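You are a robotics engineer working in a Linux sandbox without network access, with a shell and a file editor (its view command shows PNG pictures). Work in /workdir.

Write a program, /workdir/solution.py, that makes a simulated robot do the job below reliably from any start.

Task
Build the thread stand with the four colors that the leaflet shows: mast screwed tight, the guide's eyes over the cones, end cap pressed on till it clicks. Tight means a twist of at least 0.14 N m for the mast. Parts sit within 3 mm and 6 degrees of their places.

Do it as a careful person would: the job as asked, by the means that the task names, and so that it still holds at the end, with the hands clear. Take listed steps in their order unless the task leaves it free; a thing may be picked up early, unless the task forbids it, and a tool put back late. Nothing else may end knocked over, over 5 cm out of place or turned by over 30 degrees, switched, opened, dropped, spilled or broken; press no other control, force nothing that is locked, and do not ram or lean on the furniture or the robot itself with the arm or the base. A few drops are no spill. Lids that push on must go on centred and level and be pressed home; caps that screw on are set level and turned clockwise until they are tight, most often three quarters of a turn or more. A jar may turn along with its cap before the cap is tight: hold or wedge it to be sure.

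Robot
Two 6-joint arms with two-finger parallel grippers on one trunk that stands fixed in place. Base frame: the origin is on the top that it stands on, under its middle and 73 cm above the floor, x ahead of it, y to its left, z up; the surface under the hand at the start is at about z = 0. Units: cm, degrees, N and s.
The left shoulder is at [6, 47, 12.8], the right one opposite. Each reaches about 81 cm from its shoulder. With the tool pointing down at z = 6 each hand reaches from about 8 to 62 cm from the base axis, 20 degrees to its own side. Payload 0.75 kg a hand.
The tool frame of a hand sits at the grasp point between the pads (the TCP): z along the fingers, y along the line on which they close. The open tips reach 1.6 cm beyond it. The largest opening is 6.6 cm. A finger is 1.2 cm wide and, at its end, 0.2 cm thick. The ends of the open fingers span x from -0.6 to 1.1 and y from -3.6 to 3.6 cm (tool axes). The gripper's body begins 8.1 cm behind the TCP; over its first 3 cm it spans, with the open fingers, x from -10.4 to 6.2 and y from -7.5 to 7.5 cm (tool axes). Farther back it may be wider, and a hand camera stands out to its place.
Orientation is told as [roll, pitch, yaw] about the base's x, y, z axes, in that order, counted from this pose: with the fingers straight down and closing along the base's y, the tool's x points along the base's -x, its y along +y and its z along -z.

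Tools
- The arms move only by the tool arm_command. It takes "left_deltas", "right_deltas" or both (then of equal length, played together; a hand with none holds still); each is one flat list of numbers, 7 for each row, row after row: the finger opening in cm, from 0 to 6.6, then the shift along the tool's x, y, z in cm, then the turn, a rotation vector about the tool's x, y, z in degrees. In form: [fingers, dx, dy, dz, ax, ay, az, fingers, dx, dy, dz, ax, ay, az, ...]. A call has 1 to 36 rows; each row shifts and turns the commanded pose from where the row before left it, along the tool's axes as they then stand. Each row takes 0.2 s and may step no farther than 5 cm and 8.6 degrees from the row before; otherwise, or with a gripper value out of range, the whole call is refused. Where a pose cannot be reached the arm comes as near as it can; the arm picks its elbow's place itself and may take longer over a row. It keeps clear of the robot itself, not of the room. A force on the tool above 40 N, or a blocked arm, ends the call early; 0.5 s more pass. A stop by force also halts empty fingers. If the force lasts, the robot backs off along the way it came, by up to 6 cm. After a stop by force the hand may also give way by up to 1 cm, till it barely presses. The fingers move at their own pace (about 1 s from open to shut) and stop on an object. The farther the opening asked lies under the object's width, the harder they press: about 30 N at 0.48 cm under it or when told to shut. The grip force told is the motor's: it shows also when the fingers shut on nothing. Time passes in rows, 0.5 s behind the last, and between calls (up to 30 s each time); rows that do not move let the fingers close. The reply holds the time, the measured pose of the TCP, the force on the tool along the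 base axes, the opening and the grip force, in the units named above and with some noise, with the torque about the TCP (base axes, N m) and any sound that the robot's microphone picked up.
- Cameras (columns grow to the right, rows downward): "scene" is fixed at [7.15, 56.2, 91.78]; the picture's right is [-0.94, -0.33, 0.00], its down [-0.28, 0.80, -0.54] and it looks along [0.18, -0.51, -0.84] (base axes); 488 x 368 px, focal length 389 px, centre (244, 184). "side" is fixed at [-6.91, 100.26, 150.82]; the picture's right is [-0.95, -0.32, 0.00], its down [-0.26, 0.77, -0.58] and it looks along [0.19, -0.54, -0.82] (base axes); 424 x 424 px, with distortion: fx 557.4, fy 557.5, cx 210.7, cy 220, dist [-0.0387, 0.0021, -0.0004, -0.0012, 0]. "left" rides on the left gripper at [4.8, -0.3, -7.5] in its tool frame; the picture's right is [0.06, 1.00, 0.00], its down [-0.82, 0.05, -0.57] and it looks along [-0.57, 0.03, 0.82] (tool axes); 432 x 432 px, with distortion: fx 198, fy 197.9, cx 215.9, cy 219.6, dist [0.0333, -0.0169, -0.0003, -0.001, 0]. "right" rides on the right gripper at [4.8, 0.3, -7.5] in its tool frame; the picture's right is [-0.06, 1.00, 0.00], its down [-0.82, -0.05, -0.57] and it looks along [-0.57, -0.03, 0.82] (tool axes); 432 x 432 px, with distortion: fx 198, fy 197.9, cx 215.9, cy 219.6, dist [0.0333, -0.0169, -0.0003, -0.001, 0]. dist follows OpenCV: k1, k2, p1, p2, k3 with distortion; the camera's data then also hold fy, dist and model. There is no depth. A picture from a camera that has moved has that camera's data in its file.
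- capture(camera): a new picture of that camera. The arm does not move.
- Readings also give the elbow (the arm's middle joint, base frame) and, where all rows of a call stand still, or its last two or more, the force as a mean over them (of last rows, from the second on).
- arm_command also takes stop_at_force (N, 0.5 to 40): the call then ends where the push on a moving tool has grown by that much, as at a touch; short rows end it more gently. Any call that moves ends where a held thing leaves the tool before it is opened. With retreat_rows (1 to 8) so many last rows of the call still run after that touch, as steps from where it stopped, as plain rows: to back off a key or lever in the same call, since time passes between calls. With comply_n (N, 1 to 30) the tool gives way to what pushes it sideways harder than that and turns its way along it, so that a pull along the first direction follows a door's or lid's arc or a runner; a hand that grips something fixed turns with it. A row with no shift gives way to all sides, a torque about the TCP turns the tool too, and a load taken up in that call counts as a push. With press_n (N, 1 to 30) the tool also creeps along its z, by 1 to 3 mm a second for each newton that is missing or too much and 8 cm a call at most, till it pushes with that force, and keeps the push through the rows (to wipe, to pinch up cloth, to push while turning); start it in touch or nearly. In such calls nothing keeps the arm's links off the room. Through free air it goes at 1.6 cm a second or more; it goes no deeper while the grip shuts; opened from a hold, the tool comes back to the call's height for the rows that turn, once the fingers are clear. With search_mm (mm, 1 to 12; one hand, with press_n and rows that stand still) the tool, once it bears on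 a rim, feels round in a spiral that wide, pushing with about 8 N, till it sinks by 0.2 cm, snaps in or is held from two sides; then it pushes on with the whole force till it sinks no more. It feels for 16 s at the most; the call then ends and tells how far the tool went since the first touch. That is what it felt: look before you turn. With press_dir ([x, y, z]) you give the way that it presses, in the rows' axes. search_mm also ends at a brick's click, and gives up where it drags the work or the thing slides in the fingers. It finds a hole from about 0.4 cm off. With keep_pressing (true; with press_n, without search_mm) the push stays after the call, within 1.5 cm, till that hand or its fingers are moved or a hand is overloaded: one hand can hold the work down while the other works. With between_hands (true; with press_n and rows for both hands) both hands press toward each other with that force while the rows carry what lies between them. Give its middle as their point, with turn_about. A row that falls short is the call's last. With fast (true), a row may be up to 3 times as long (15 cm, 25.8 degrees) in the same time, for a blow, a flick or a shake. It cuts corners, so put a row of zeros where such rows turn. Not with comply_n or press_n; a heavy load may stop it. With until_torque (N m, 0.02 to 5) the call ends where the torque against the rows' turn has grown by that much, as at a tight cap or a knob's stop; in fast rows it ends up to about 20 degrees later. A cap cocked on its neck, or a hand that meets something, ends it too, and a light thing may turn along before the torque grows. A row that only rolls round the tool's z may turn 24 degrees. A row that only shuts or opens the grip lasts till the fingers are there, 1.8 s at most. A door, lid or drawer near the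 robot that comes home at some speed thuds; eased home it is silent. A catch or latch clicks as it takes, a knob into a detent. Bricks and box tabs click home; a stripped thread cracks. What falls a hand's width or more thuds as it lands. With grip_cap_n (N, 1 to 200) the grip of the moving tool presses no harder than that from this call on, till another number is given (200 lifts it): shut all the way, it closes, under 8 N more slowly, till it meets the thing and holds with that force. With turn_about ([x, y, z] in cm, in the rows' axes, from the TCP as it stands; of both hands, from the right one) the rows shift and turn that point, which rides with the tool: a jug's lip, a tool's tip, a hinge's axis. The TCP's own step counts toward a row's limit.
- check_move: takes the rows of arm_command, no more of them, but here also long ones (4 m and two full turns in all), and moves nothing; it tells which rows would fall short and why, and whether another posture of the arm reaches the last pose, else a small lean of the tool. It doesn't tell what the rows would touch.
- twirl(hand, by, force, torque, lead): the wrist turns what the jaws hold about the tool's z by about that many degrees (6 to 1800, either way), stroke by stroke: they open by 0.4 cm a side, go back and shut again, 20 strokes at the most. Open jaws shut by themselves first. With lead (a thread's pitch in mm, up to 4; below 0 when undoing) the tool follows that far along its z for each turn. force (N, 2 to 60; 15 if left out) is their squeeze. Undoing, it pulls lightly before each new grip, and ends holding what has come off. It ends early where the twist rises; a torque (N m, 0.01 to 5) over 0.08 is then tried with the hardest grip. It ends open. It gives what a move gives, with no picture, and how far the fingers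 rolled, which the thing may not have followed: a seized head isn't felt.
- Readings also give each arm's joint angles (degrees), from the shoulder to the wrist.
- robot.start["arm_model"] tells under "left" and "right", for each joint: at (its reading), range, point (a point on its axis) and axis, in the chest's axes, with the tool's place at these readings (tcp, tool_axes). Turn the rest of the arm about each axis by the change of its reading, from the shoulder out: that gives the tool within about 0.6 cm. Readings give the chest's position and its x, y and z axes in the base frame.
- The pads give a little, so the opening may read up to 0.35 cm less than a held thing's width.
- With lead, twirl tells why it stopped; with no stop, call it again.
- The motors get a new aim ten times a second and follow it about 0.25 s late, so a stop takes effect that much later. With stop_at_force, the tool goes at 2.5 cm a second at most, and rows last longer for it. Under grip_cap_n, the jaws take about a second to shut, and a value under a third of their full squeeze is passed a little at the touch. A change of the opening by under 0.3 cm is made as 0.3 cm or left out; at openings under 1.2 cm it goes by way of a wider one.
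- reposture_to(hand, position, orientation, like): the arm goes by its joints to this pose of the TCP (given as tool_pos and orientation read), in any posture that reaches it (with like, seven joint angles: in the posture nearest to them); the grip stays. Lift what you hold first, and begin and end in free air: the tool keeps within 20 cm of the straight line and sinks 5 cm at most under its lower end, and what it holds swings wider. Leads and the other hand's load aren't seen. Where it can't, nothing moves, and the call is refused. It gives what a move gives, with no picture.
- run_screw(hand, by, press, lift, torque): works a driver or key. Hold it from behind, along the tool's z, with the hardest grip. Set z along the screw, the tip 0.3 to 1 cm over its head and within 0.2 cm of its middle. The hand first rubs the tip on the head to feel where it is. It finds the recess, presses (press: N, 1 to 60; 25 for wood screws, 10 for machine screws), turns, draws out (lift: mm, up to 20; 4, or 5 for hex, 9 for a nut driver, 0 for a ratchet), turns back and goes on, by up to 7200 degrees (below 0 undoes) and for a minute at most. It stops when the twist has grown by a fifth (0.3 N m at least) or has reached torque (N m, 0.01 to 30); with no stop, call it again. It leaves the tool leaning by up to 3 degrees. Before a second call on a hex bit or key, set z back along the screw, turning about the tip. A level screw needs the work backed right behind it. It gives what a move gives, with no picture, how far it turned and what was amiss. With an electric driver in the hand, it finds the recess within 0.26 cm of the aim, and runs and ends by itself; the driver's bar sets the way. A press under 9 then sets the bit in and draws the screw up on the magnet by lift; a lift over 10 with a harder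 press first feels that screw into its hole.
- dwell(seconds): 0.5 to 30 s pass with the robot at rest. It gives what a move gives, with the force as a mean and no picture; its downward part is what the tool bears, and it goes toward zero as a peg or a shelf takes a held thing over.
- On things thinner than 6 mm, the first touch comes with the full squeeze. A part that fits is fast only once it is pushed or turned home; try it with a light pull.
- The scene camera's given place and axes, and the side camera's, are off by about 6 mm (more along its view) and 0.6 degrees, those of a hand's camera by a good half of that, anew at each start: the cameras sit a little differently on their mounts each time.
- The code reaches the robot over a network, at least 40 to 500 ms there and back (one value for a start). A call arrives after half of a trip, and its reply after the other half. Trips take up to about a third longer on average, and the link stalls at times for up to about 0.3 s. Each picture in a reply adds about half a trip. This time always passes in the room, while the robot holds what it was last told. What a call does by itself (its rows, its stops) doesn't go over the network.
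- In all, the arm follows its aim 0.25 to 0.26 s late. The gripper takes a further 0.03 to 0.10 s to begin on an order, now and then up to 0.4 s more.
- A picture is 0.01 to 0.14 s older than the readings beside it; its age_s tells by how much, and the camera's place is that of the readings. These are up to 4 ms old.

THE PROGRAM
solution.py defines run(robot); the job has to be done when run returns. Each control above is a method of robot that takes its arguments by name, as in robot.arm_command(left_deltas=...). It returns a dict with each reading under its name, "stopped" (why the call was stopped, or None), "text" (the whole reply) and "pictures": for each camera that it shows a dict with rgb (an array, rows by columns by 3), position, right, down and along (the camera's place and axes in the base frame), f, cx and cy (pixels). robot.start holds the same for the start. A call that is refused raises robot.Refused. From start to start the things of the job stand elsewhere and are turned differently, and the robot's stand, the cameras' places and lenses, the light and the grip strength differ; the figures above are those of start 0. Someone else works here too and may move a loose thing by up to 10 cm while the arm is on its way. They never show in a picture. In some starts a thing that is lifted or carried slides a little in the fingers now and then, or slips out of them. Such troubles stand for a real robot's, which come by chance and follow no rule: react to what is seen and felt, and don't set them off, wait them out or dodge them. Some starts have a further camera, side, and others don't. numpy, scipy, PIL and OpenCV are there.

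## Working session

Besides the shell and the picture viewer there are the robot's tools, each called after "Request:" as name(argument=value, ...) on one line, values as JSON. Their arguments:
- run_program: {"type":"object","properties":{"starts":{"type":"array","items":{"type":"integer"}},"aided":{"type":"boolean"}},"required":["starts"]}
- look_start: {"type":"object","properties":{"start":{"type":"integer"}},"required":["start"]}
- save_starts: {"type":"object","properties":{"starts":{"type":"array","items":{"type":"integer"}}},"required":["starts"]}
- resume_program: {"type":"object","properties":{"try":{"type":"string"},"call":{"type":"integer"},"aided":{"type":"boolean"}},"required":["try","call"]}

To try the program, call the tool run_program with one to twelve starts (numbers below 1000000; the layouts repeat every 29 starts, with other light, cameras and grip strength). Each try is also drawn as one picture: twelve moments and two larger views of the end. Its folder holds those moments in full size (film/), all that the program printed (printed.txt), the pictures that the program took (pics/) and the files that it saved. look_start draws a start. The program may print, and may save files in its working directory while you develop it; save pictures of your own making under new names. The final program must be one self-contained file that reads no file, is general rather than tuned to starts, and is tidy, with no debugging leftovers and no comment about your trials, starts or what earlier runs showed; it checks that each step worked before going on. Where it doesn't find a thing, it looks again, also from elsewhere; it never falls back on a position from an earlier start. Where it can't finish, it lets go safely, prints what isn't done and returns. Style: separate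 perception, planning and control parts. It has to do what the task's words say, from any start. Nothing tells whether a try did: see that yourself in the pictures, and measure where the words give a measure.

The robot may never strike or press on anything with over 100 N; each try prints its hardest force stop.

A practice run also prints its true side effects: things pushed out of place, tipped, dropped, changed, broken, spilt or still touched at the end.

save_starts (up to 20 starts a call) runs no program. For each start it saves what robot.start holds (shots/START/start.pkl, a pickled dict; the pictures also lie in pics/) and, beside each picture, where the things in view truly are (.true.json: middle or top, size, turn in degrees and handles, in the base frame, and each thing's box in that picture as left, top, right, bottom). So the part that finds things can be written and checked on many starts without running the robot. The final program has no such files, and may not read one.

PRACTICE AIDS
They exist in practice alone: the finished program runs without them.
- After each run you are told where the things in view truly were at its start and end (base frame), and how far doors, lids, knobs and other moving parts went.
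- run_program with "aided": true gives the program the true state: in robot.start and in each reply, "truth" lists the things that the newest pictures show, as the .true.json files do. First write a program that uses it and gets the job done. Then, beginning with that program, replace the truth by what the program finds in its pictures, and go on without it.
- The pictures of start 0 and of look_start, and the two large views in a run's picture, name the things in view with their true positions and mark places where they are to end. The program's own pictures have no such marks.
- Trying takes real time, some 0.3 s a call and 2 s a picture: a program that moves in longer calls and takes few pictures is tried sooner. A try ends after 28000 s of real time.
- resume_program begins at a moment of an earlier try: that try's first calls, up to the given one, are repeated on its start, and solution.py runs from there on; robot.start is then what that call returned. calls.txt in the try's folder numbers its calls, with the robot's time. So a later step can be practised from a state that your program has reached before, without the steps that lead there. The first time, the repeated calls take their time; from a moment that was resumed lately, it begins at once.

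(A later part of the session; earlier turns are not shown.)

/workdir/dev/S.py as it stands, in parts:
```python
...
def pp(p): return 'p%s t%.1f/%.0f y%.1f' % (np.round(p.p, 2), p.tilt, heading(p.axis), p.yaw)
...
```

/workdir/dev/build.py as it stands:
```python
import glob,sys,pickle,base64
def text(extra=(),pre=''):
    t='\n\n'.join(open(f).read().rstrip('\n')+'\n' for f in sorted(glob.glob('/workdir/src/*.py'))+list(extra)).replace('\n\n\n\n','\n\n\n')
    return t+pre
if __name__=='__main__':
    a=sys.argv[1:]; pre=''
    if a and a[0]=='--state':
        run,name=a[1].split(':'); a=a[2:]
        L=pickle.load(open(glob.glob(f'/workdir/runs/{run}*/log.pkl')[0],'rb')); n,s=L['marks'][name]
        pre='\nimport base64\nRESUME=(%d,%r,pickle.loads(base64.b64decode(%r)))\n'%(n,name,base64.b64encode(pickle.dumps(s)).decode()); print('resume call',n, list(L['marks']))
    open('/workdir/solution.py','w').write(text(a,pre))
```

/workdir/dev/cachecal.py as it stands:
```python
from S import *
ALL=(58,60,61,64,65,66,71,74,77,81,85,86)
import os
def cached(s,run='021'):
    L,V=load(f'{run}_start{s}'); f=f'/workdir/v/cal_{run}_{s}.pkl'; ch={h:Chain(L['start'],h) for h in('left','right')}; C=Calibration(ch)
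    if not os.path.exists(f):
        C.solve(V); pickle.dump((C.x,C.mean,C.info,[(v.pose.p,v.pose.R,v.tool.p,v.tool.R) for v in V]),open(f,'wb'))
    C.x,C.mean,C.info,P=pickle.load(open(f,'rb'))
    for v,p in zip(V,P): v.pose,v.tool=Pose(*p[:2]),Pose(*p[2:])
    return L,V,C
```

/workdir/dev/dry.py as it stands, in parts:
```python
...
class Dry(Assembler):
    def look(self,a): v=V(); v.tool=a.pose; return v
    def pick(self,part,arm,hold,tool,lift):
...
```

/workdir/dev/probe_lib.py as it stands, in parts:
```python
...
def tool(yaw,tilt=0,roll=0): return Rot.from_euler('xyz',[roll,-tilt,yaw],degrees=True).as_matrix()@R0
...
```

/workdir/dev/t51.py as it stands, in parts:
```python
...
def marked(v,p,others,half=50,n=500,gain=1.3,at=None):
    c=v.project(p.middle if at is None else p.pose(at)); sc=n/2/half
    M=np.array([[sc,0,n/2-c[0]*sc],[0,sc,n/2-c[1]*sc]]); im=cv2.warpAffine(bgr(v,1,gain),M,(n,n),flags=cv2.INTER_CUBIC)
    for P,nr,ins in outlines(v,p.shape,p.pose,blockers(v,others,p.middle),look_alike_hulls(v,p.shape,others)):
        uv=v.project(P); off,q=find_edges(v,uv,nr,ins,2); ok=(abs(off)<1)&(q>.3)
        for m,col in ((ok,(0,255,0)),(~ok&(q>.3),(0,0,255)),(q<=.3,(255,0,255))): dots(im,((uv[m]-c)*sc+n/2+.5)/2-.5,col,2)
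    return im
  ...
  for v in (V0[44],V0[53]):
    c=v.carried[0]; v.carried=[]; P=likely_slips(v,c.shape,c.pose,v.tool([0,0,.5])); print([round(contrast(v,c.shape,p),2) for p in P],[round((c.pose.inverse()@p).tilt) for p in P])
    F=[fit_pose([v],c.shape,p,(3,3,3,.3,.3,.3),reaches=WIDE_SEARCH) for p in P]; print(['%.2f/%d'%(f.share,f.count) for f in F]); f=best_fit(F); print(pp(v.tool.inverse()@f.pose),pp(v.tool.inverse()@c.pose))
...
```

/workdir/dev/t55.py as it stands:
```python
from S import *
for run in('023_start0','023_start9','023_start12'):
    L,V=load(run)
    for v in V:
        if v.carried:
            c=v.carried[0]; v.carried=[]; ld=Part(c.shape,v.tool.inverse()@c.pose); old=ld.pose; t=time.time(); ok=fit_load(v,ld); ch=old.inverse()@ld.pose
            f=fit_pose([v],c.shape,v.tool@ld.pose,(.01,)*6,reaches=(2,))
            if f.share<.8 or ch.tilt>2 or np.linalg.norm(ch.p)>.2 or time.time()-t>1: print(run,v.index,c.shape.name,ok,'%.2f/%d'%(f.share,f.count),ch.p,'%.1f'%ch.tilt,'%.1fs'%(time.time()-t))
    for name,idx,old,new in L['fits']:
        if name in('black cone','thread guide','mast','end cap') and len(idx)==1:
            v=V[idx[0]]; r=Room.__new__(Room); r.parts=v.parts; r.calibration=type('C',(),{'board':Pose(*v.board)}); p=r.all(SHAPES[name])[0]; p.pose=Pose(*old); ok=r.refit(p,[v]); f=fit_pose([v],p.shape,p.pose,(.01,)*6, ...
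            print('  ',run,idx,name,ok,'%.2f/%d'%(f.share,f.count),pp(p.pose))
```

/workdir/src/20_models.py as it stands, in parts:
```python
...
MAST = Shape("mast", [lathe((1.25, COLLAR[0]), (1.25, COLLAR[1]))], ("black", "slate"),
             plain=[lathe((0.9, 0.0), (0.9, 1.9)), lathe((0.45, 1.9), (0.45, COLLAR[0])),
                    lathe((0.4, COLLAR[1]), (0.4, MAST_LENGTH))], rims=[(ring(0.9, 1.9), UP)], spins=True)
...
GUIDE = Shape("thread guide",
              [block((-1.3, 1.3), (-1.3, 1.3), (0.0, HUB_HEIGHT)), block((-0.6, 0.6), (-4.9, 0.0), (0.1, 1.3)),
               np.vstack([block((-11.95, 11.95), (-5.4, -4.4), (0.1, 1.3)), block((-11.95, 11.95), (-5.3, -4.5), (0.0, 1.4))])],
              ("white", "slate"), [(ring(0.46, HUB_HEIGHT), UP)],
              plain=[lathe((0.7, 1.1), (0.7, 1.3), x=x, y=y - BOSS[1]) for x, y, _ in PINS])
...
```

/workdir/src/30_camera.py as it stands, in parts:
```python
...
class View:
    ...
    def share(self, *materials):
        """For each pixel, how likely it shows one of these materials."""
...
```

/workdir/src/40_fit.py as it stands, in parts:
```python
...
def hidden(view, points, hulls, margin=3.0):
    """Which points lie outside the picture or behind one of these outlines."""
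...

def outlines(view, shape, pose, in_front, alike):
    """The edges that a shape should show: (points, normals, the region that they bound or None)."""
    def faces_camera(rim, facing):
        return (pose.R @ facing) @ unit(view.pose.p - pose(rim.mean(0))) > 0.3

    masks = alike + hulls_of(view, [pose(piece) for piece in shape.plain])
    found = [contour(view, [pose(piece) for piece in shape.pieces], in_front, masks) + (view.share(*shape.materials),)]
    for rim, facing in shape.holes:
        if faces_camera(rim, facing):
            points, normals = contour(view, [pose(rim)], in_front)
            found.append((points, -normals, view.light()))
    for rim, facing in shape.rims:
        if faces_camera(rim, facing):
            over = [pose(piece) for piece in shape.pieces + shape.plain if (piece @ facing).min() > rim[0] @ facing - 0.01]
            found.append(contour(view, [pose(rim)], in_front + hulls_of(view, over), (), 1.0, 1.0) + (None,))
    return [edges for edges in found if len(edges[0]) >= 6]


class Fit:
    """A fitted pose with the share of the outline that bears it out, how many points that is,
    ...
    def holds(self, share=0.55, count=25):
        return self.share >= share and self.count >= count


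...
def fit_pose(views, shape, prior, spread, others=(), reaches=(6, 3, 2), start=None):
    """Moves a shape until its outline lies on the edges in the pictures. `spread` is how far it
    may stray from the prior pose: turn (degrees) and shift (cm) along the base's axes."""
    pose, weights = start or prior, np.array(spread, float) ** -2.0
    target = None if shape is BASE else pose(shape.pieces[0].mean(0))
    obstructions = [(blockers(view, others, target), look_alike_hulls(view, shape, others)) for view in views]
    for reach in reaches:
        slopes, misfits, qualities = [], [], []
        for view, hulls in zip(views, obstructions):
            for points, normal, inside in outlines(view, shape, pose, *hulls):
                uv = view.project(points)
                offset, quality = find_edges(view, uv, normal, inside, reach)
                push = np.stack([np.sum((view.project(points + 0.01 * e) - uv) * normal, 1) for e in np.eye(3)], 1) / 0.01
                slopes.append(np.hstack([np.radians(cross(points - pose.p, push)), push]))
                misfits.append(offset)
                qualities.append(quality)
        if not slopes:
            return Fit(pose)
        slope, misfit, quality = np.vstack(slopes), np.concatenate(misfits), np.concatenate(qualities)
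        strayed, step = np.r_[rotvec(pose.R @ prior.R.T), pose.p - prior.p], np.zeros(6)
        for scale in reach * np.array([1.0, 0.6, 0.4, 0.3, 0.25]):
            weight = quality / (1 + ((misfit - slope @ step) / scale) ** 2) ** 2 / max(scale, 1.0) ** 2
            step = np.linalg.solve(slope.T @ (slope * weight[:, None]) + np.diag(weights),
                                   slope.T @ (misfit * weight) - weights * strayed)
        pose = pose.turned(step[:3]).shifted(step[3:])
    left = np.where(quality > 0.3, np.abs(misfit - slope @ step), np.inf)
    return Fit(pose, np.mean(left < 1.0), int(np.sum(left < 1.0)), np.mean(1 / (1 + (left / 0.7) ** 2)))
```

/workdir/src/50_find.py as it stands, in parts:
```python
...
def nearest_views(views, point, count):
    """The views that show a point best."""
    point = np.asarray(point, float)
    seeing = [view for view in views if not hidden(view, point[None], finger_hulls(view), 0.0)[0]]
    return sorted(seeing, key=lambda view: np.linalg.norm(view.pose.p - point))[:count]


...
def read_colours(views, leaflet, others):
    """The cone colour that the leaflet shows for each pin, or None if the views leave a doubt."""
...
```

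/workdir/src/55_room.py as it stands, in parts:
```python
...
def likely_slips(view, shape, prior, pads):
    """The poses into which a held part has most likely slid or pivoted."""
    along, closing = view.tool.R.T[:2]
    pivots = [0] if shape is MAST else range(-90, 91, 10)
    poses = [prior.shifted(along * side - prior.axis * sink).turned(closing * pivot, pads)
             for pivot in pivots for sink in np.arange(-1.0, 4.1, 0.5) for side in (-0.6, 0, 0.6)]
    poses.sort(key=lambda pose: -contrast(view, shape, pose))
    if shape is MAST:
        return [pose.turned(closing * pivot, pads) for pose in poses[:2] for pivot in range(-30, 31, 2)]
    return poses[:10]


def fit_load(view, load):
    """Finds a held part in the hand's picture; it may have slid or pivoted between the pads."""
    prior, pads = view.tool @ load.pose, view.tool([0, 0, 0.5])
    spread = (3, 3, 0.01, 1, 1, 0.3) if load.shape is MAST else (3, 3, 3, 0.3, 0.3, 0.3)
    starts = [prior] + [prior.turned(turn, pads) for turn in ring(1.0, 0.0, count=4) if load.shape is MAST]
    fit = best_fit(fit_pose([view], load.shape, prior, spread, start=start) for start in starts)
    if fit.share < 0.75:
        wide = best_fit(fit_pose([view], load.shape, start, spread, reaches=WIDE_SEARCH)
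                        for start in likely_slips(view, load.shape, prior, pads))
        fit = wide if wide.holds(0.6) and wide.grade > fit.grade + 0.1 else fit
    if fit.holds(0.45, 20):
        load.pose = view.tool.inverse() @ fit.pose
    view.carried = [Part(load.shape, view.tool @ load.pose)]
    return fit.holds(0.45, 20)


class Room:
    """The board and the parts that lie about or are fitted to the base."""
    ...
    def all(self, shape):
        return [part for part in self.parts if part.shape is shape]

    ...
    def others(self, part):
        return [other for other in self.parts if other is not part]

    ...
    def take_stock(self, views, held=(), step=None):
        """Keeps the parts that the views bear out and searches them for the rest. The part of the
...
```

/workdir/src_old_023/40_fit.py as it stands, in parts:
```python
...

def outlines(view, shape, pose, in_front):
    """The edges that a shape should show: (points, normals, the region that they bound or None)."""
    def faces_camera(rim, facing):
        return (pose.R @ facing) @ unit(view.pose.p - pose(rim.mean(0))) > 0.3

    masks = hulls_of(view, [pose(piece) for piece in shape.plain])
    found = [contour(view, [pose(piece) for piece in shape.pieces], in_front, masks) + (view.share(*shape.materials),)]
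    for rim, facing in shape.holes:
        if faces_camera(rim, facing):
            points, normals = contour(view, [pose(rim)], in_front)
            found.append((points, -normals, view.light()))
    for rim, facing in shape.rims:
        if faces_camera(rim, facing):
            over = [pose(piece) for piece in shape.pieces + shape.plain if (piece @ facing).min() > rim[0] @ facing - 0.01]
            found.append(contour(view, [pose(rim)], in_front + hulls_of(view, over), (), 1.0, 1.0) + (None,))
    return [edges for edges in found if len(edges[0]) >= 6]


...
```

View /workdir/v/m.png

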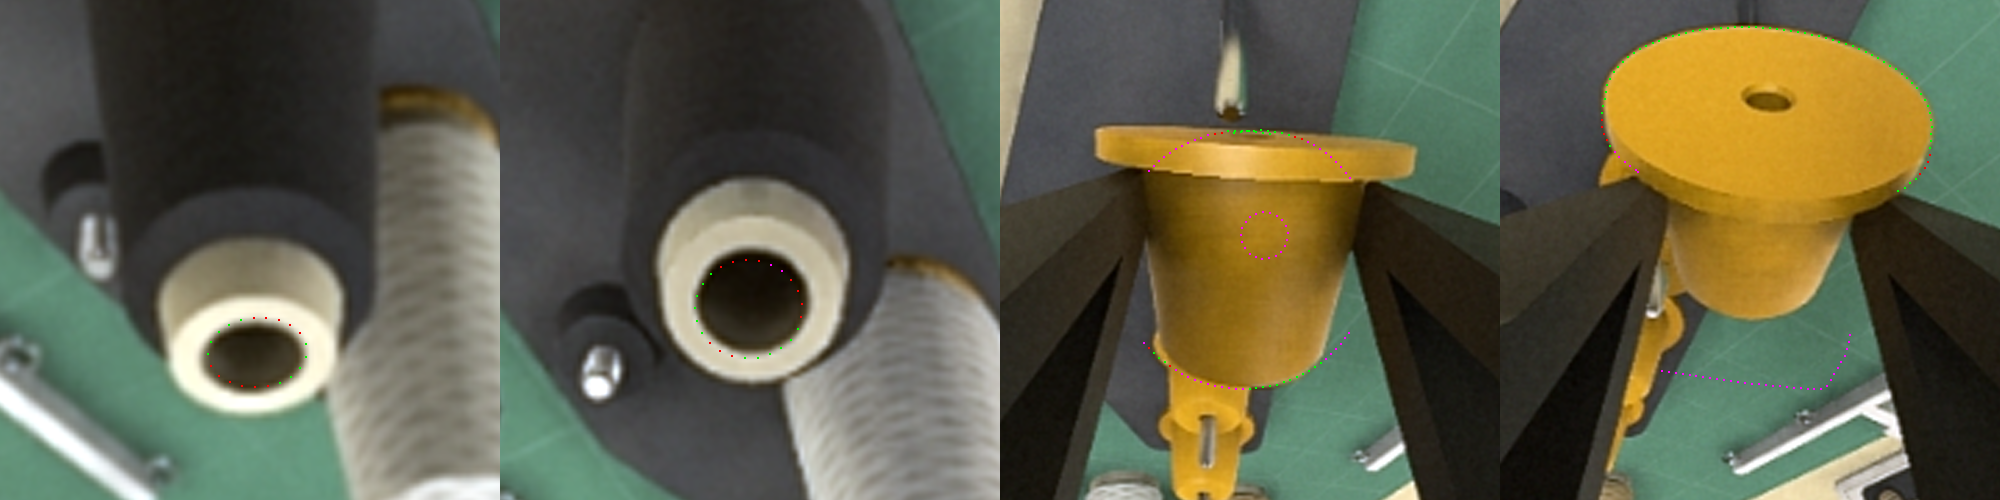

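```bash
cd /workdir && python3 - <<'E'
def sub(f,a,b):
    t=open('src/'+f).read(); assert t.count(a)==1,(f,a); open('src/'+f,'w').write(t.replace(a,b))
sub('40_fit.py','def outlines(view, shape, pose, in_front, alike):','def outlines(view, shape, pose, in_front):')
sub('40_fit.py','masks = alike + hulls_of','masks = hulls_of')
sub('40_fit.py','''        slopes, misfits, qualities = [], [], []
        for view, hulls in zip(views, obstructions):
            for points, normal, inside in outlines(view, shape, pose, *hulls):''','''        slopes, misfits, qualities, faint = [], [], [], []
        for view, (in_front, alike) in zip(views, obstructions):
            for points, normal, inside in outlines(view, shape, pose, in_front):''')
sub('40_fit.py','''                qualities.append(quality)
''','''                qualities.append(quality)
                faint.append(hidden(view, points, alike, 1.0) & (inside is view.share(*shape.materials)))
''')
sub('40_fit.py','''np.inf)
    return Fit(pose, np.mean(left < 1.0), int(np.sum(left < 1.0)), np.mean(1 / (1 + (left / 0.7) ** 2)))''','''np.inf)
    left = np.r_[left[(left < 1.0) | ~np.concatenate(faint)], np.inf]
    return Fit(pose, np.mean(left < 1.0), int(np.sum(left < 1.0)), np.mean(1 / (1 + (left / 0.7) ** 2)))''')
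sub('55_room.py','view.tool([0, 0, 0.5])','view.tool([0, 0, 1.1])')
sub('55_room.py','range(-90, 91, 10)','range(-100, 101, 10)')
sub('55_room.py','for side in (-0.6, 0, 0.6)]','for side in (-1, -0.5, 0, 0.5, 1)]')
sub('55_room.py','poses[:10]','poses[:20]')
sub('55_room.py','wide.holds(0.6)','wide.holds(0.68)')
E
sed -i 's/,look_alike_hulls(v,p.shape,others))/)/; s/v.tool(\[0,0,.5\])/v.tool([0,0,1.1])/; s/print(\[round(contrast(v,c.shape,p),2) for p in P\],/print(/' dev/t51.py; sed -i 's/f=fit_pose(\[v\],c.shape,v.tool@ld.pose/v.carried=[]; f=fit_pose([v],c.shape,v.tool@ld.pose/' dev/t55.py; cd dev; python3 t51.py; python3 t55.py
```

```text
[60, 70, 50, 80, 90, 90, 60, 80, 70, 40, 90, 80, 40, 100, 50, 100, 40, 50, 40, 70]
['0.75/86', '0.76/87', '0.64/72', '0.28/33', '0.27/30', '0.26/28', '0.70/80', '0.29/35', '0.70/81', '0.32/35', '0.23/25', '0.32/37', '0.28/31', '0.24/23', '0.32/30', '0.14/14', '0.29/30', '0.31/30', '0.24/27', '0.20/19']
p[1.21 0.01 2.33] t106.7/180 y-111.4 p[0.8  0.02 2.11] t168.5/-179 y-142.7
[40, 30, 40, 30, 30, 20, 30, 20, 100, 20, 40, 80, 10, 10, 20, 20, 30, 0, 10, 30]
['0.31/40', '0.20/29', '0.30/38', '0.26/35', '0.29/35', '0.30/35', '0.22/34', '0.48/57', '0.88/115', '0.25/29', '0.18/26', '0.81/106', '0.28/32', '0.21/24', '0.29/33', '0.50/57', '0.28/33', '0.21/29', '0.17/23', '0.15/21']
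p[1.92 0.02 2.29] t77.3/-180 y-73.2 p[0.8  0.02 2.11] t168.5/-179 y-142.7
023_start0 30 cone holder True 0.80/102 [ 0. -0. -0.] 0.0 0.0s
023_start0 44 cone holder True 0.75/86 [-0.28 -0.23 -0.3 ] 61.8 1.5s
023_start0 53 cone holder True 0.80/105 [-0.85 -0.63 -0.39] 91.2 1.5s
023_start9 43 white cone True 0.79/104 [-0.  0. -0.] 0.1 0.9s
023_start9 47 black cone True 0.84/113 [-0.16  0.05 -2.98] 0.7 1.0s
023_start9 48 black cone True 0.75/100 [-0.09  0.15 -2.99] 0.8 1.0s
023_start9 49 black cone True 0.73/107 [-0.98 -0.34 -2.96] 6.7 1.0s
023_start9 50 black cone True 0.72/105 [ 1.09 -0.06 -1.69] 8.0 0.9s
023_start9 65 thread guide True 0.76/161 [ 0.01 -0.09  0.02] 1.3 0.1s
   023_start9 [46] black cone True 0.92/114 p[ 44.44 -26.13   0.88] t0.0/-129 y-0.0
   023_start9 [52] black cone True 0.98/108 p[27.76  2.95  2.87] t0.3/26 y40.2
   023_start9 [57] mast True 0.95/69 p[27.87 46.46  2.56] t0.1/-19 y89.3
   023_start9 [60] mast True 0.96/71 p[33.93  6.61  4.31] t0.2/-148 y44.5
   023_start9 [61] mast True 0.95/75 p[33.92  6.62  4.34] t0.2/-150 y44.6
   023_start9 [62] mast True 0.98/48 p[33.99  6.5   3.83] t0.3/-165 y-90.5
   023_start9 [63] thread guide True 0.95/296 p[46.52  6.45  0.92] t0.9/-151 y-90.5
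   023_start9 [65] mast False 0.21/16 p[33.99  6.5   3.83] t0.3/-165 y-90.5
   023_start9 [66] mast True 0.77/59 p[34.52  6.23  3.87] t2.3/154 y-90.5
   023_start9 [67] thread guide True 0.85/259 p[33.95  6.5  23.74] t5.5/177 y-90.2
   023_start9 [71] end cap True 0.89/40 p[40.89 42.6   0.89] t0.0/-176 y0.0
   023_start9 [73] thread guide True 0.89/249 p[33.98  6.5  23.74] t5.5/178 y-90.1
   023_start9 [74] end cap True 0.97/33 p[33.95  6.51 25.01] t2.0/169 y-8.2
023_start12 33 cone holder True 0.73/97 [ 0. -0.  0.] 0.2 1.5s
023_start12 45 black cone True 0.79/100 [ 0.    0.   -0.01] 0.0 0.0s
023_start12 84 thread guide True 0.93/126 [-0.04  0.21 -0.09] 0.8 0.0s
023_start12 85 thread guide True 0.66/88 [ 0.04  0.13 -0.13] 0.6 2.0s
   023_start12 [44] black cone True 0.95/106 p[ 38.82 -38.45   0.89] t0.0/-173 y0.0
   023_start12 [47] black cone True 0.98/57 p[27.31 -1.8   2.97] t0.3/-153 y59.6
   023_start12 [68] mast True 0.99/79 p[26.92 41.77  2.51] t0.2/-59 y-179.8
   023_start12 [76] mast True 0.94/77 p[33.52  2.12  4.25] t0.1/-83 y137.1
   023_start12 [77] mast True 0.96/74 p[33.53  2.1   4.26] t0.1/-75 y137.1
   023_start12 [78] mast True 0.93/75 p[33.52  2.02  3.75] t0.2/-49 y-89.6
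   023_start12 [79] thread guide True 0.95/301 p[46.09  2.01  0.87] t0.0/-177 y-89.8
   023_start12 [82] thread guide True 0.93/302 p[43.46 26.03  0.87] t0.0/175 y-89.9
   023_start12 [83] thread guide True 0.96/270 p[43.53 26.03  0.83] t0.0/-168 y-89.9
   023_start12 [85] mast True 0.75/66 p[33.49  2.    3.82] t0.1/-81 y-89.7
   023_start12 [86] thread guide True 0.87/231 p[33.73  1.94 23.76] t5.7/-177 y-88.6
```

```bash
cd /workdir/dev && cat > t33.py <<'E'
from cachecal import *
for s in map(int,sys.argv[1:]):
    L,V,C=cached(s); r=Room(C); t=time.time(); r.take_stock(V); g=r.all(GUIDE)
    f=g and fit_pose(nearest_views(V,g[0].middle,7),GUIDE,g[0].pose,(.01,)*6,r.others(g[0]),(2,))
    print(s,len(r.parts),'%.0fs'%(time.time()-t),read_colours(V,r.parts[0].pose,r.parts),g and pp(g[0].pose),g and '%.2f'%f.share,[pp(m.pose) for m in r.all(MAST)],flush=True)
E
(python3 t33.py 58 60 61 64 65 66 > /tmp/a.txt 2>&1 &); python3 t33.py 71 74 77 81 85 86; sleep 5; cat /tmp/a.txt
```

```text
71 15 14s ['blue', 'white', 'black', 'beige'] p[45.97  2.11  0.91] t0.0/72 y-89.7 0.79 ['p[26.77 41.74  2.56] t0.2/-60 y0.4']
74 15 11s ['blue', 'white', 'black', 'beige'] p[46.11  2.08  0.91] t0.0/-150 y-89.7 0.82 ['p[26.93 41.68  2.51] t0.2/174 y90.2']
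77 15 14s ['blue', 'white', 'black', 'beige'] p[33.65  2.81  0.94] t0.0/-142 y90.7 0.75 ['p[27.4  41.69  2.57] t0.1/-152 y-0.4']
81 15 12s ['blue', 'white', 'black', 'beige'] p[45.76 11.48  0.93] t0.0/11 y-90.1 0.77 ['p[26.86 51.23  2.57] t0.0/-96 y-90.1']
85 15 13s ['blue', 'white', 'black', 'beige'] p[45.63  1.66  0.92] t0.0/61 y-90.2 0.78 ['p[26.83 41.48  2.59] t0.2/-106 y-0.3']
86 15 15s ['blue', 'white', 'black', 'beige'] p[45.48  2.18  0.91] t0.0/-83 y-89.9 0.76 ['p[26.42 41.89  2.54] t0.1/32 y90.0']
58 15 13s ['blue', 'white', 'black', 'beige'] p[45.54  1.95  0.92] t0.0/-25 y-90.3 0.72 ['p[26.75 41.81  2.46] t0.0/156 y179.9']
60 15 12s ['blue', 'white', 'black', 'beige'] p[41.73 15.76  0.91] t0.0/-107 y90.6 0.77 ['p[26.91 51.93  2.49] t0.2/109 y90.2']
61 15 14s ['blue', 'white', 'black', 'beige'] p[46.22 -3.48  0.93] t0.0/12 y-90.8 0.77 ['p[27.83 36.5   2.53] t0.3/-1 y-0.8']
64 15 11s ['blue', 'white', 'black', 'beige'] p[46.24  1.33  0.92] t0.0/-76 y-91.3 0.72 ['p[28.15 41.56  2.41] t0.3/73 y178.6']
65 15 13s ['blue', 'white', 'black', 'beige'] p[42.03 22.76  0.91] t0.0/-144 y90.1 0.78 ['p[27.76 41.2   2.62] t0.2/-79 y-89.9']
66 15 13s ['blue', 'white', 'black', 'beige'] p[46.1   6.98  0.91] t0.0/-41 y-90.1 0.71 ['p[27.2  46.87  2.5 ] t0.2/-77 y-90.1']
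```

```bash
cd /workdir/dev && sed -i "s/def look(self,a): v=V(); v.tool=a.pose; return v/def look(self,a): v=V(); v.tool=a.pose; return v/" dry.py && (python3 dry.py 0 1 2 3 4 5 6 7 8 9 10 11 12 13 > /tmp/a.txt 2>&1 &); cd /workdir/dev; timeout 560 python3 dry.py 14 15 16 17 18 19 20 21 23 24 25 26 27 28; sleep 10; cat /tmp/a.txt
```

```text
14 22s/382s |L20|L0|L0|L0|cR0|cR0|cR52>(13,-10)L10|cR0>(13,5)L0|M L8 screw L0/330|G R0>(40,-26)R20 (c6 e30)|C  i3L10
15 15s/346s |L0|L0|L0|L10 !4|cR0>(28,0)L0|cR29|cR10|cR0|M L0 screw L0/330|G L0|C  i3L0
16 25s/347s |L0|L0|L0|L20|cR29|cR10|cR0|cR0|M L14 screw L11/140|G L0>(40,26)L29 (c6 e41)|C  i3L55>(13,-13) !4 i3L20
17 15s/328s |L10|L0|L0|L0|cR0|cR0|cR0|cR20|M L0 screw L0/330|G R20|C  i3L0
18 15s/297s |L0|L0|L0|L20|cR29|cR10|cR0|cR0|M L14 screw L11/140|G L0>(40,26)L29 (c6 e41)|C  i3L20
19 18s/337s |L10|L0|L0|L0|cR0|cR0|cR10|cR10>(13,9)L0|M L0 screw L0/330|G L10|C  i3L10
20 17s/322s |L0|L0|L0|L20|cR0>(13,5)L0|cR10|cR0|cR0|M L14 screw L11/140|G L0>(40,26)L29 (c6 e41)|C  i3L20
21 15s/332s |L0|L0|L10|L0>(16,-6)R0|cR20|cR0|cR0|cR0|M L22 screw R7/150|G R0>(40,-31)R20|C  i3L29
23 17s/349s |L0|L0|L0|L10|cR10|cL20|cR0>(13,3)L0|cL29|M L0 screw L0/330|G L0|C  i3L0
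24 16s/321s |L0|L0|L0|L20|cR29|cR10|cR0|cR0|M L14 screw L11/140|G R10>(37,-17)R40 (c13 e31) tilt18|C  i3L20
25 15s/323s |L0|L0|L10|L10>(16,-10)R0|cR20|cR0|cR0|cR0|M L22 screw R7/150|G R0>(40,-27)R20|C  i3L29
26 19s/360s |L0|L0|L0|L10|cR0|cR10|cR0>(13,2)L0|cR0>(13,2)L0|M L0 !4 screw L0/330|G L0|C  i3L0
27 16s/297s |L0|L0|L0|L20|cR29|cR10|cR0|cR0|M L14 screw L11/140|G L0 !4>(40,26)L29 (c6 e41)|C  i3L20
28 18s/324s |L0|L0|L0|L20|cR0>(13,5)L0|cR10|cR0|cR0|M L14 screw L11/140|G L0 !4>(40,26)L29 (c6 e41)|C  i3L20
0 20s/345s |L10|L0|L0|L10|cR0|cR0|cR10|cR0>(13,-10)L10|M L0 !4 screw L0/330|G L10|C  i3L0
1 21s/364s |L10|L0|L0|L0|cR0|cR0|cR10|cR0>(13,5)L0|M L0 screw L0/330|G R0>(40,-1)L10|C  i3L20
2 15s/345s |L0|L0|L0|L0|cR0>(13,7)L0|cR29|cR20|cR0|M L0 screw L0/330|G L10|C  i3L0
3 18s/359s |L0|L0|L0|L20|cR20|cR0|cR52>(33,-34)R0|cR0|M L22 screw R0/330|G R0>(40,-28)R20h (c6 e28)|C  i3L29
4 18s/331s |L0|L0|L10|L20|cR20|cR10|cR0|cR0|M L8 screw L0/330|G L10>(40,14)L29 (c9 e29)|C  i3L20
5 20s/354s |L20|L0|L10|L10|cR0|cR0|cR10|cR0>(13,5)L0|M L0 screw L0/330|G L10>(34,31)L20|C  i3L10
6 17s/348s |L0|L0|L0|L0|cR29|cR10|cR52>(25,-18)R0|cR0|M L8 screw R0/330|G L10|C  i3L10
7 25s/345s |L20|L0|L0|L0|cR0|cR0|cR0|cR10|M L8 !4 screw R0/330|G L29h (c6 e35)|C  i3L20
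8 16s/351s |L0|L0|L0|L10|cR0>(13,6)L0|cR20|cR10|cR0|M L8 screw L0/330|G L10>(40,27)L10|C  i3L10
9 15s/339s |L0|L0|L0|L10|cR0>(13,6)L0|cR20|cR10|cR0|M L8 screw L0/330|G L10h !4|C  i3L10
10 17s/340s |L20|L0|L0|L10|cR0|cR0|cR10|cR20|M L8 !4 screw R0/330|G L20 (c6 e28)|C  i3L10
11 19s/357s |L20|L0|L0|L10|cR0|cR0|cR10|cR0>(13,5)L0|M L0 screw L0/330|G L0>(34,31)L10|C  i3L10
12 15s/299s |L0|L0|L0|L20|cR29|cR10|cR0|cR0|M L14 screw L11/140|G L0>(40,26)L29 (c6 e41)|C  i3L20
```

```bash
cd /workdir && python3 dev/build.py dev/rec.py && python3 -c "import ast;ast.parse(open('solution.py').read())"
```

```text
(no output)
```

Request:
run_program(starts=[0,12,3,21])

```text
start 0: the program ran to its end; ended at 753 s after 538 calls; force stops 0; side effects: none; picture: runs/029_start0/film.png
truly, at the start (base frame, cm): cone stand base middle [20.6, 3.8, 4.6], turned 110.0 degrees; cone holder middle [42.8, 38.9, 3.0], turned 33.0 degrees; cone holder middle [26.0, 32.8, 3.0], turned -90.0 degrees; cone holder middle [34.8, 24.0, 3.0], turned -90.0 degrees; cone holder middle [34.8, 32.8, 3.0], turned -90.0 degrees; blue thread cone middle [35.3, -37.1, 6.1], turned -91.0 degrees; white thread cone middle [26.0, -19.5, 6.1], turned -90.0 degrees; black thread cone middle [26.0, -37.5, 6.1], turned -90.0 degrees; beige thread cone middle [35.0, -19.5, 6.1], turned -90.0 degrees; thread guide middle [43.2, 2.0, 1.6], turned -90.0 degrees; mast middle [27.0, 41.8, 13.8], turned -90.0 degrees; end cap middle [33.7, 43.9, 1.9], turned 61.0 degrees; green work board middle [34.5, 2.0, 0.5], turned -90.0 degrees; red thread cone middle [26.0, -28.5, 6.1], turned -90.0 degrees; leaflet middle [60.9, 11.4, 13.3], turned -86.0 degrees; peg block middle [27.0, 41.8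, 2.5], turned -90.0 degrees
truly, at the end (base frame, cm): cone stand base middle [20.5, 3.8, 4.6], turned 110.0 degrees; cone holder middle [24.1, 1.2, 4.7], turned -16.0 degrees; cone holder middle [18.9, 15.2, 4.3], turned 159.0 degrees; cone holder middle [26.7, -5.8, 4.8], turned -168.0 degrees; cone holder middle [21.5, 8.2, 4.5], turned -140.0 degrees; blue thread cone middle [26.3, -5.8, 8.3], turned -42.0 degrees; white thread cone middle [23.6, 1.2, 8.2], turned -74.0 degrees; black thread cone middle [21.0, 8.0, 8.0], turned -69.0 degrees; beige thread cone middle [18.7, 15.1, 7.9], turned -40.0 degrees; thread guide middle [43.2, 2.0, 1.6], turned -90.0 degrees; mast middle [13.9, 1.9, 14.5], turned -151.0 degrees; end cap middle [33.7, 43.9, 1.9], turned 61.0 degrees; red thread cone middle [26.0, -28.5, 6.1], turned -90.0 degrees; peg block middle [27.0, 41.8, 2.5], turned -90.0 degrees
The leaflet shows: blue, white, black, beige
mast: the fingers did not close on the mast as they should
mast: the mast is not where it was
mast: the mast is not where it was
mast: the mast is not where it was
mast: the fingers did not close on the mast as they should
mast: the mast is not where it was
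Stopped: gave up on the mast. Not done: mast, thread guide, end cap.

start 12: the program ran to its end; ended at 765 s after 402 calls; force stops 0; side effects: none; picture: runs/029_start12/film.png
truly, at the start (base frame, cm): cone stand base middle [29.8, 2.0, 4.8], turned -90.0 degrees; cone holder middle [26.0, 24.0, 3.0], turned -90.0 degrees; cone holder middle [42.1, 43.2, 3.0], turned 26.0 degrees; cone holder middle [35.5, 22.0, 3.0], turned -144.0 degrees; cone holder middle [46.2, 25.2, 3.0], turned -173.0 degrees; blue thread cone middle [38.5, -28.1, 6.1], turned -62.0 degrees; white thread cone middle [26.0, -19.5, 6.1], turned -90.0 degrees; black thread cone middle [38.6, -38.5, 6.1], turned -50.0 degrees; beige thread cone middle [34.3, -18.1, 6.1], turned 76.0 degrees; thread guide middle [43.2, 2.0, 1.6], turned -90.0 degrees; mast middle [27.0, 41.8, 13.8], turned -90.0 degrees; end cap middle [47.3, 32.9, 1.9], turned -36.0 degrees; red thread cone middle [26.0, -28.5, 6.1], turned -90.0 degrees; green work board middle [34.5, 2.0, 0.5], turned -90.0 degrees; peg block middle [27.0, 41.8, 2.5], turned -90.0 degrees; leaflet middle [62.1, 6.5, 13.3], turned -93.0 degrees
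truly, at the end (base frame, cm): cone stand base middle [29.8, 2.0, 4.8], turned -90.0 degrees; cone holder middle [27.4, -1.7, 4.6], turned -102.0 degrees; cone holder middle [27.4, 5.8, 4.6], turned -26.0 degrees; cone holder middle [27.3, 13.3, 4.6], turned -154.0 degrees; cone holder middle [27.4, -9.3, 4.6], turned 171.0 degrees; blue thread cone middle [27.2, 13.4, 8.1], turned -168.0 degrees; white thread cone middle [27.3, 5.9, 8.1], turned -33.0 degrees; black thread cone middle [27.5, -1.7, 8.1], turned -4.0 degrees; beige thread cone middle [27.4, -9.2, 8.1], turned 78.0 degrees; thread guide middle [30.7, 2.0, 24.4], turned -90.0 degrees; mast middle [33.5, 2.0, 15.0], turned -117.0 degrees; end cap middle [33.5, 2.0, 26.1], turned -104.0 degrees; red thread cone middle [26.0, -28.5, 6.1], turned -90.0 degrees; peg block middle [27.0, 41.8, 2.5], turned -90.0 degrees
The leaflet shows: blue, white, black, beige
The thread stand is built.

start 3: the program ran to its end; ended at 672 s after 410 calls; force stops 0; side effects: none; picture: runs/029_start3/film.png
truly, at the start (base frame, cm): cone stand base middle [26.2, -3.4, 4.8], turned -113.0 degrees; cone holder middle [26.0, 19.0, 3.0], turned -90.0 degrees; cone holder middle [43.2, 32.2, 3.0], turned -110.0 degrees; cone holder middle [34.8, 19.0, 3.0], turned -90.0 degrees; cone holder middle [43.6, 24.0, 3.0], turned 112.0 degrees; blue thread cone middle [41.0, -34.3, 6.1], turned -14.0 degrees; white thread cone middle [26.0, -24.5, 6.1], turned -90.0 degrees; black thread cone middle [33.5, -55.9, 2.2], turned -172.0 degrees; beige thread cone middle [35.0, -24.5, 6.1], turned -90.0 degrees; thread guide middle [43.2, -3.0, 1.6], turned -90.0 degrees; mast middle [27.0, 36.8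, 13.8], turned -90.0 degrees; end cap middle [40.2, 40.1, 1.9], turned 90.0 degrees; green work board middle [34.5, -3.0, 0.5], turned -90.0 degrees; red thread cone middle [26.0, -33.5, 6.1], turned -90.0 degrees; leaflet middle [60.6, 7.0, 13.3], turned -90.0 degrees; peg block middle [27.0, 36.8, 2.5], turned -90.0 degrees
truly, at the end (base frame, cm): cone stand base middle [26.4, -3.7, 4.8], turned -115.0 degrees; cone holder middle [25.8, 0.8, 4.6], turned -117.0 degrees; cone holder middle [19.5, -12.8, 4.6], turned -102.0 degrees; cone holder middle [28.8, 7.5, 4.6], turned -113.0 degrees; cone holder middle [22.5, -6.1, 4.6], turned 84.0 degrees; blue thread cone middle [28.8, 7.5, 8.1], turned 34.0 degrees; white thread cone middle [25.8, 0.9, 8.1], turned -63.0 degrees; black thread cone middle [22.4, -6.1, 8.1], turned 146.0 degrees; beige thread cone middle [19.5, -12.7, 8.1], turned -47.0 degrees; thread guide middle [27.2, -4.0, 24.4], turned -116.0 degrees; mast middle [29.8, -5.2, 15.0], turned -123.0 degrees; end cap middle [29.8, -5.2, 26.1], turned 52.0 degrees; red thread cone middle [26.0, -33.6, 6.1], turned -90.0 degrees; peg block middle [27.0, 36.8, 2.5], turned -90.0 degrees
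The leaflet shows: blue, white, black, beige
The thread stand is built.

start 21: the program ran to its end; ended at 519 s after 359 calls; force stops 0; side effects: none; picture: runs/029_start21/film.png
truly, at the start (base frame, cm): cone stand base middle [29.8, -3.0, 4.8], turned -90.0 degrees; cone holder middle [26.0, 19.0, 3.0], turned -90.0 degrees; cone holder middle [39.1, 27.7, 3.0], turned -1.0 degrees; cone holder middle [34.6, 16.8, 3.0], turned -1.0 degrees; cone holder middle [45.0, 37.2, 3.0], turned 126.0 degrees; blue thread cone middle [43.5, -28.2, 6.1], turned 54.0 degrees; white thread cone middle [26.0, -24.5, 6.1], turned -90.0 degrees; black thread cone middle [39.4, -37.4, 6.1], turned 13.0 degrees; beige thread cone middle [35.0, -24.5, 6.1], turned -90.0 degrees; thread guide middle [43.9, -4.5, 1.6], turned 96.0 degrees; mast middle [27.0, 36.8, 13.8], turned -90.0 degrees; end cap middle [32.9, 40.5, 1.9], turned -107.0 degrees; green work board middle [34.5, -3.0, 0.5], turned -90.0 degrees; red thread cone middle [26.0, -33.5, 6.1], turned -90.0 degrees; leaflet middle [60.9, 10.8, 13.3], turned -90.0 degrees; peg block middle [27.0, 36.8, 2.5], turned -90.0 degrees
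truly, at the end (base frame, cm): cone stand base middle [29.8, -3.0, 4.8], turned -90.0 degrees; cone holder middle [27.3, -6.7, 4.6], turned -92.0 degrees; cone holder middle [27.3, 0.8, 4.6], turned -29.0 degrees; cone holder middle [27.3, 8.3, 4.6], turned -20.0 degrees; cone holder middle [27.3, -14.2, 4.6], turned 13.0 degrees; blue thread cone middle [27.3, 8.4, 8.1], turned -24.0 degrees; white thread cone middle [27.3, 0.9, 8.1], turned -83.0 degrees; black thread cone middle [27.3, -6.6, 8.1], turned 64.0 degrees; beige thread cone middle [27.5, -14.2, 8.1], turned -71.0 degrees; thread guide middle [43.9, -4.5, 1.6], turned 96.0 degrees; mast middle [40.5, 0.6, 12.2], turned -127.0 degrees; end cap middle [32.9, 40.5, 1.9], turned -107.0 degrees; red thread cone middle [26.0, -33.5, 6.1], turned -90.0 degrees; peg block middle [27.0, 36.8, 2.5], turned -90.0 degrees
The leaflet shows: blue, white, black, beige
mast: there is no way to bring the mast to its seat
mast: there is no way to bring the mast to its seat
mast: there is no way to bring the mast to its seat
mast: there is no way to bring the mast to its seat
mast: there is no way to bring the mast to its seat
mast: there is no way to bring the mast to its seat
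Stopped: gave up on the mast. Not done: mast, thread guide, end cap.
```

```bash
cd /workdir; for s in 0 12 3 21; do echo "== $s"; grep -h "^STEP\|^FEEL\|^LOWER\|TROUBLE\|TIGHTEN\|PRESS" runs/029_start$s/note.txt | awk '/^STEP/{printf "\n%s:",$2;next} /^FEEL/{printf " F%s",substr($2,1,1);next} /^LOWER/{printf " L%s",substr($2,1,1);next} {printf " %s%s",$1,substr($2,1,1)}' | tr '\n' '|'; echo; done; sed -n '/STEP 8/,$p' runs/029_start21/note.txt | grep -v "^  #" | cut -c1-220 | head -40
```

```text
== 0
|0: FF FF FF FF FF FF FF FT LT|1: FF FT LT|2: FT LT|3: FT LT|4: FT LT|5: FT LT|6: FF FT LT|7: FT LT|8: FF FF FT LT TROUBLEt TROUBLEt TROUBLEt TROUBLEt TROUBLEt TROUBLEt TROUBLEg
== 12
|0: FT LT|1: FT LT|2: FT LT|3: FT LT|4: FF FT LT|5: FF FT LT|6: FT LT|7: FT LT|8: FT LT TIGHTENT|9: FT LT|10: FT LT PRESST
== 3
|0: FT LT|1: FT LT|2: FT LT|3: FT LT|4: FT LT|5: FT LT|6: FT LT|7: FT LT|8: FF FT LT TIGHTENF TIGHTENT|9: FT LT|10: FT LT PRESST
== 21
|0: FT LT|1: FT LT|2: FT LT|3: FT LT|4: FT LT|5: FT LT|6: FT LT|7: FT LT|8: TROUBLEt TROUBLEt TROUBLEt TROUBLEt TROUBLEt TROUBLEt TROUBLEg
STEP 8 mast MB 356
PICK mast left lean 22 p[27.8  36.56  2.53] t0.1/142 y179.5 q [ 27. -37. 126.  -2.  69.   5.]
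 travelled right [-0.26 -0.06  0.22]
 travelled left [-0.11  0.16 -0.  ]
 refit mast v80 1 p[27.7  36.64  2.53] t0.4/-50 y179.5 moved [-0.1   0.08  0.  ] 0.94/78 
 settled 0 [-0.05  0.07  0.06]
 load v81 slid [0.01 0.06 0.01] turned [ 0.24 -0.65 -0.09] 0.99/76   g2.48
TROUBLE there is no way to bring the mast to its seat ['outer', 'persist', 'do', 'fit', 'destination']
SURVEY 0
 travelled left [ 0.02  0.09 -0.05]
 travelled right [ 0.16  0.46 -0.49]
 refit base v82 4 p[30.36 -3.26  0.94] t0.0/-107 y-90.3 moved [ 0.02 -0.04  0.  ] 0.99/389 
 refit red cone v86 7 p[ 26.37 -33.67   0.97] t0.1/43 y0.0 moved [ 0.05 -0.02  0.02] 0.98/516 
 refit thread guide v83 3 p[41.66 -5.05  0.88] t0.6/-99 y96.0 moved [0.06 0.02 0.  ] 0.63/194 0.66/199 
STOCK 14 board [35.02 -3.22 -0.36] 
   leaflet p[51.49 10.47 -0.  ] t0.0/60 y-0.0 
   base p[30.36 -3.26  0.94] t0.0/-107 y-90.3 
   peg block p[27.77 36.57  0.88] t0.0/-23 y179.7 
   red cone p[ 26.37 -33.67   0.97] t0.1/43 y0.0 
   end cap p[33.68 40.27  0.9 ] t0.0/-122 y0.0 
   thread guide p[41.66 -5.05  0.88] t0.6/-99 y96.0 
   cone holder p[27.9   7.96  2.67] t0.4/-43 y-16.1 
   cone holder p[27.85  0.45  2.67] t0.4/-3 y-30.0 
   cone holder p[27.78 -6.93  2.57] t0.3/126 y-3.2 
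   cone holder p[ 27.72 -14.48   2.66] t0.5/50 y-112.8 
   blue cone p[27.92  8.16  2.93] t0.4/25 y-78.1 
   white cone p[27.86  0.63  3.04] t0.2/-91 y6.1 
   black cone p[27.83 -6.91  3.01] t0.3/-62 y52.9 
   beige cone p[ 27.91 -14.43   2.98] t0.2/-57 y22.8
 travelled right [-0.38 -0.22  0.48]
TROUBLE there is no way to bring the mast to its seat ['outer', 'persist', 'do', 'fit', 'destination']
SURVEY 1
 travelled right [ 0.31  0.12 -0.81]
 refit base v90 4 p[30.37 -3.24  0.93] t0.0/-106 y-90.3 moved [ 0.01  0.01 -0.  ] 1.00/359 
 refit red cone v93 7 p[ 26.37 -33.67   0.96] t0.1/38 y0.0 moved [ 0.    0.   -0.01] 0.98/481 
 refit thread guide v91 3 p[41.65 -5.04  0.89] t0.6/-99 y95.9 moved [-0.01  0.01  0.  ] 0.64/220 0.64/219 
STOCK 14 board [35.02 -3.21 -0.36] 
   leaflet p[51.49 10.47 -0.  ] t0.0/60 y-0.0 
   base p[30.37 -3.24  0.93] t0.0/-106 y-90.3 
   peg block p[27.77 36.57  0.88] t0.0/-23 y179.7 
```

```bash
cd /workdir && sed -n '/STEP 8/,$p' runs/029_start0/note.txt | grep -v "^  #\|^   " | cut -c1-200 | head -42
```

```text
STEP 8 mast MB 266
PICK mast left lean 0 p[26.75 41.81  2.47] t0.1/27 y179.8 q [ 14. -27. 118.   0.  90.  -5.]
 travelled left [-0.4   0.05  0.47]
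 refit mast v85 1 p[26.7  41.75  2.56] t0.3/29 y179.8 moved [-0.05 -0.06  0.09] 0.97/66 
 settled 0 [0.14 0.01 0.03]
 load v86 slid [0.04 0.06 0.03] turned [ 0.13 -0.03  0.  ] 0.99/69   g2.48
INSERT left q [81. 21. 61. -5. 99. -2.]
 travelled left [-0.09  0.15  0.01]
 load v87 slid [-0.1  -0.02  0.15] turned [0.32 3.06 0.1 ] 0.81/57 WIDE  g2.48
 refit base v87 1 p[20.45  3.92  0.65] t5.0/-173 y109.9 moved [-0.04  0.05  0.02] 0.99/84 
FEEL False off [-0.13  0.04] h [ 0.17  0.14  0.13  0.02 -0.01 -0.13 -0.12] side [0.19 0.21 0.1  0.13 0.29 0.15 0.09] Fz 5.9
 load v88 slid [ 0.09 -0.04 -0.11] turned [-0.6  -2.29 -0.19] 0.78/53   g2.48
 refit base v88 1 p[20.45  3.91  0.65] t5.0/-172 y109.9 moved [ 0.   -0.01  0.  ] 0.99/71 
AIMED [0.04 0.   0.  ]
FEEL False off [-0.    0.02] h [ 0.74  0.55  0.08 -0.   -0.   -0.13 -0.16 -0.18] side [0.05 0.03 0.08 0.09 0.09 0.02 0.07 0.08] Fz 2.9
 load v89 slid [-0.02  0.05 -0.  ] turned [-0.03  0.06  0.  ] 0.79/55 WIDE  g2.48
 refit base v89 1 p[20.44  3.92  0.66] t5.0/-172 y109.9 moved [-0.01  0.01  0.01] 0.99/76 
AIMED [ 0.   -0.04  0.  ]
FEEL True off [0.   0.18] h [ 0.56  0.26  0.21  0.21  0.16 -0.02 -0.21 -0.31 -0.51] side [0.13 0.1  0.12 0.07 0.07 0.23 0.22 0.18 0.04] Fz 0.2
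 load v90 slid [ 0.04 -0.01 -0.02] turned [-0.14  0.07  0.  ] 0.81/54   g2.48
LOWER True [-0.15  0.16 -0.05] F [ 1.3 -9.9  4.2]
 refit mast v91 1 p[16.23  2.7   3.86] t1.9/-165 y116.6 moved [-0.41  0.09  0.19] 0.45/25 0.61/38 
 refit base v91 1 p[20.38  3.9   0.66] t5.0/-172 y110.1 moved [-0.06 -0.02 -0.  ] 0.95/84 
SEATED mast p[0.24 0.28 0.22] t3.1/-107 y6.5
SCREW
 travelled left [-0.14 -0.07  0.11]
 refit base v92 1 p[20.4   3.86  0.66] t5.0/-172 y110.1 moved [ 0.02 -0.03 -0.  ] 0.96/87 
 refit mast v92 1 p[16.2   2.74  3.91] t1.2/-121 y116.7 moved [-0.05  0.08  0.05] 0.62/37 0.63/38 
 settled 3 [-0.01 -0.07 -0.19]
TROUBLE the fingers did not close on the mast as they should ['outer', 'persist', 'do', 'outer', 'screw']
SURVEY 0
 travelled left [-0.15  0.14  0.43]
 travelled left [ 0.25 -0.1  -0.56]
 travelled right [ 0.31  0.34 -0.57]
 refit base v93 3 p[20.39  3.85  0.58] t5.0/-173 y110.0 moved [-0.02 -0.02 -0.07] 0.98/248 
 refit peg block v101 6 p[26.79 41.76  0.86] t0.0/88 y179.6 moved [ 0.05 -0.02 -0.02] 0.95/347 
 refit red cone v100 7 p[ 25.37 -28.49   0.87] t0.0/169 y0.0 moved [-0.01 -0.   -0.01] 0.97/547 
 refit thread guide v95 6 p[45.55  1.88  0.91] t0.0/137 y-90.3 moved [ 0.02 -0.04  0.01] 0.75/486 0.78/510 
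 refit end cap v107 7 p[33.49 43.81  0.91] t0.0/-110 y0.0 moved [ 0.06 -0.06  0.  ] 0.99/138 
STOCK 15 board [34.05  1.97 -0.31] 
SEATED mast p[0.33 0.29 0.28] t4.3/-115 y6.4
SCREW
```

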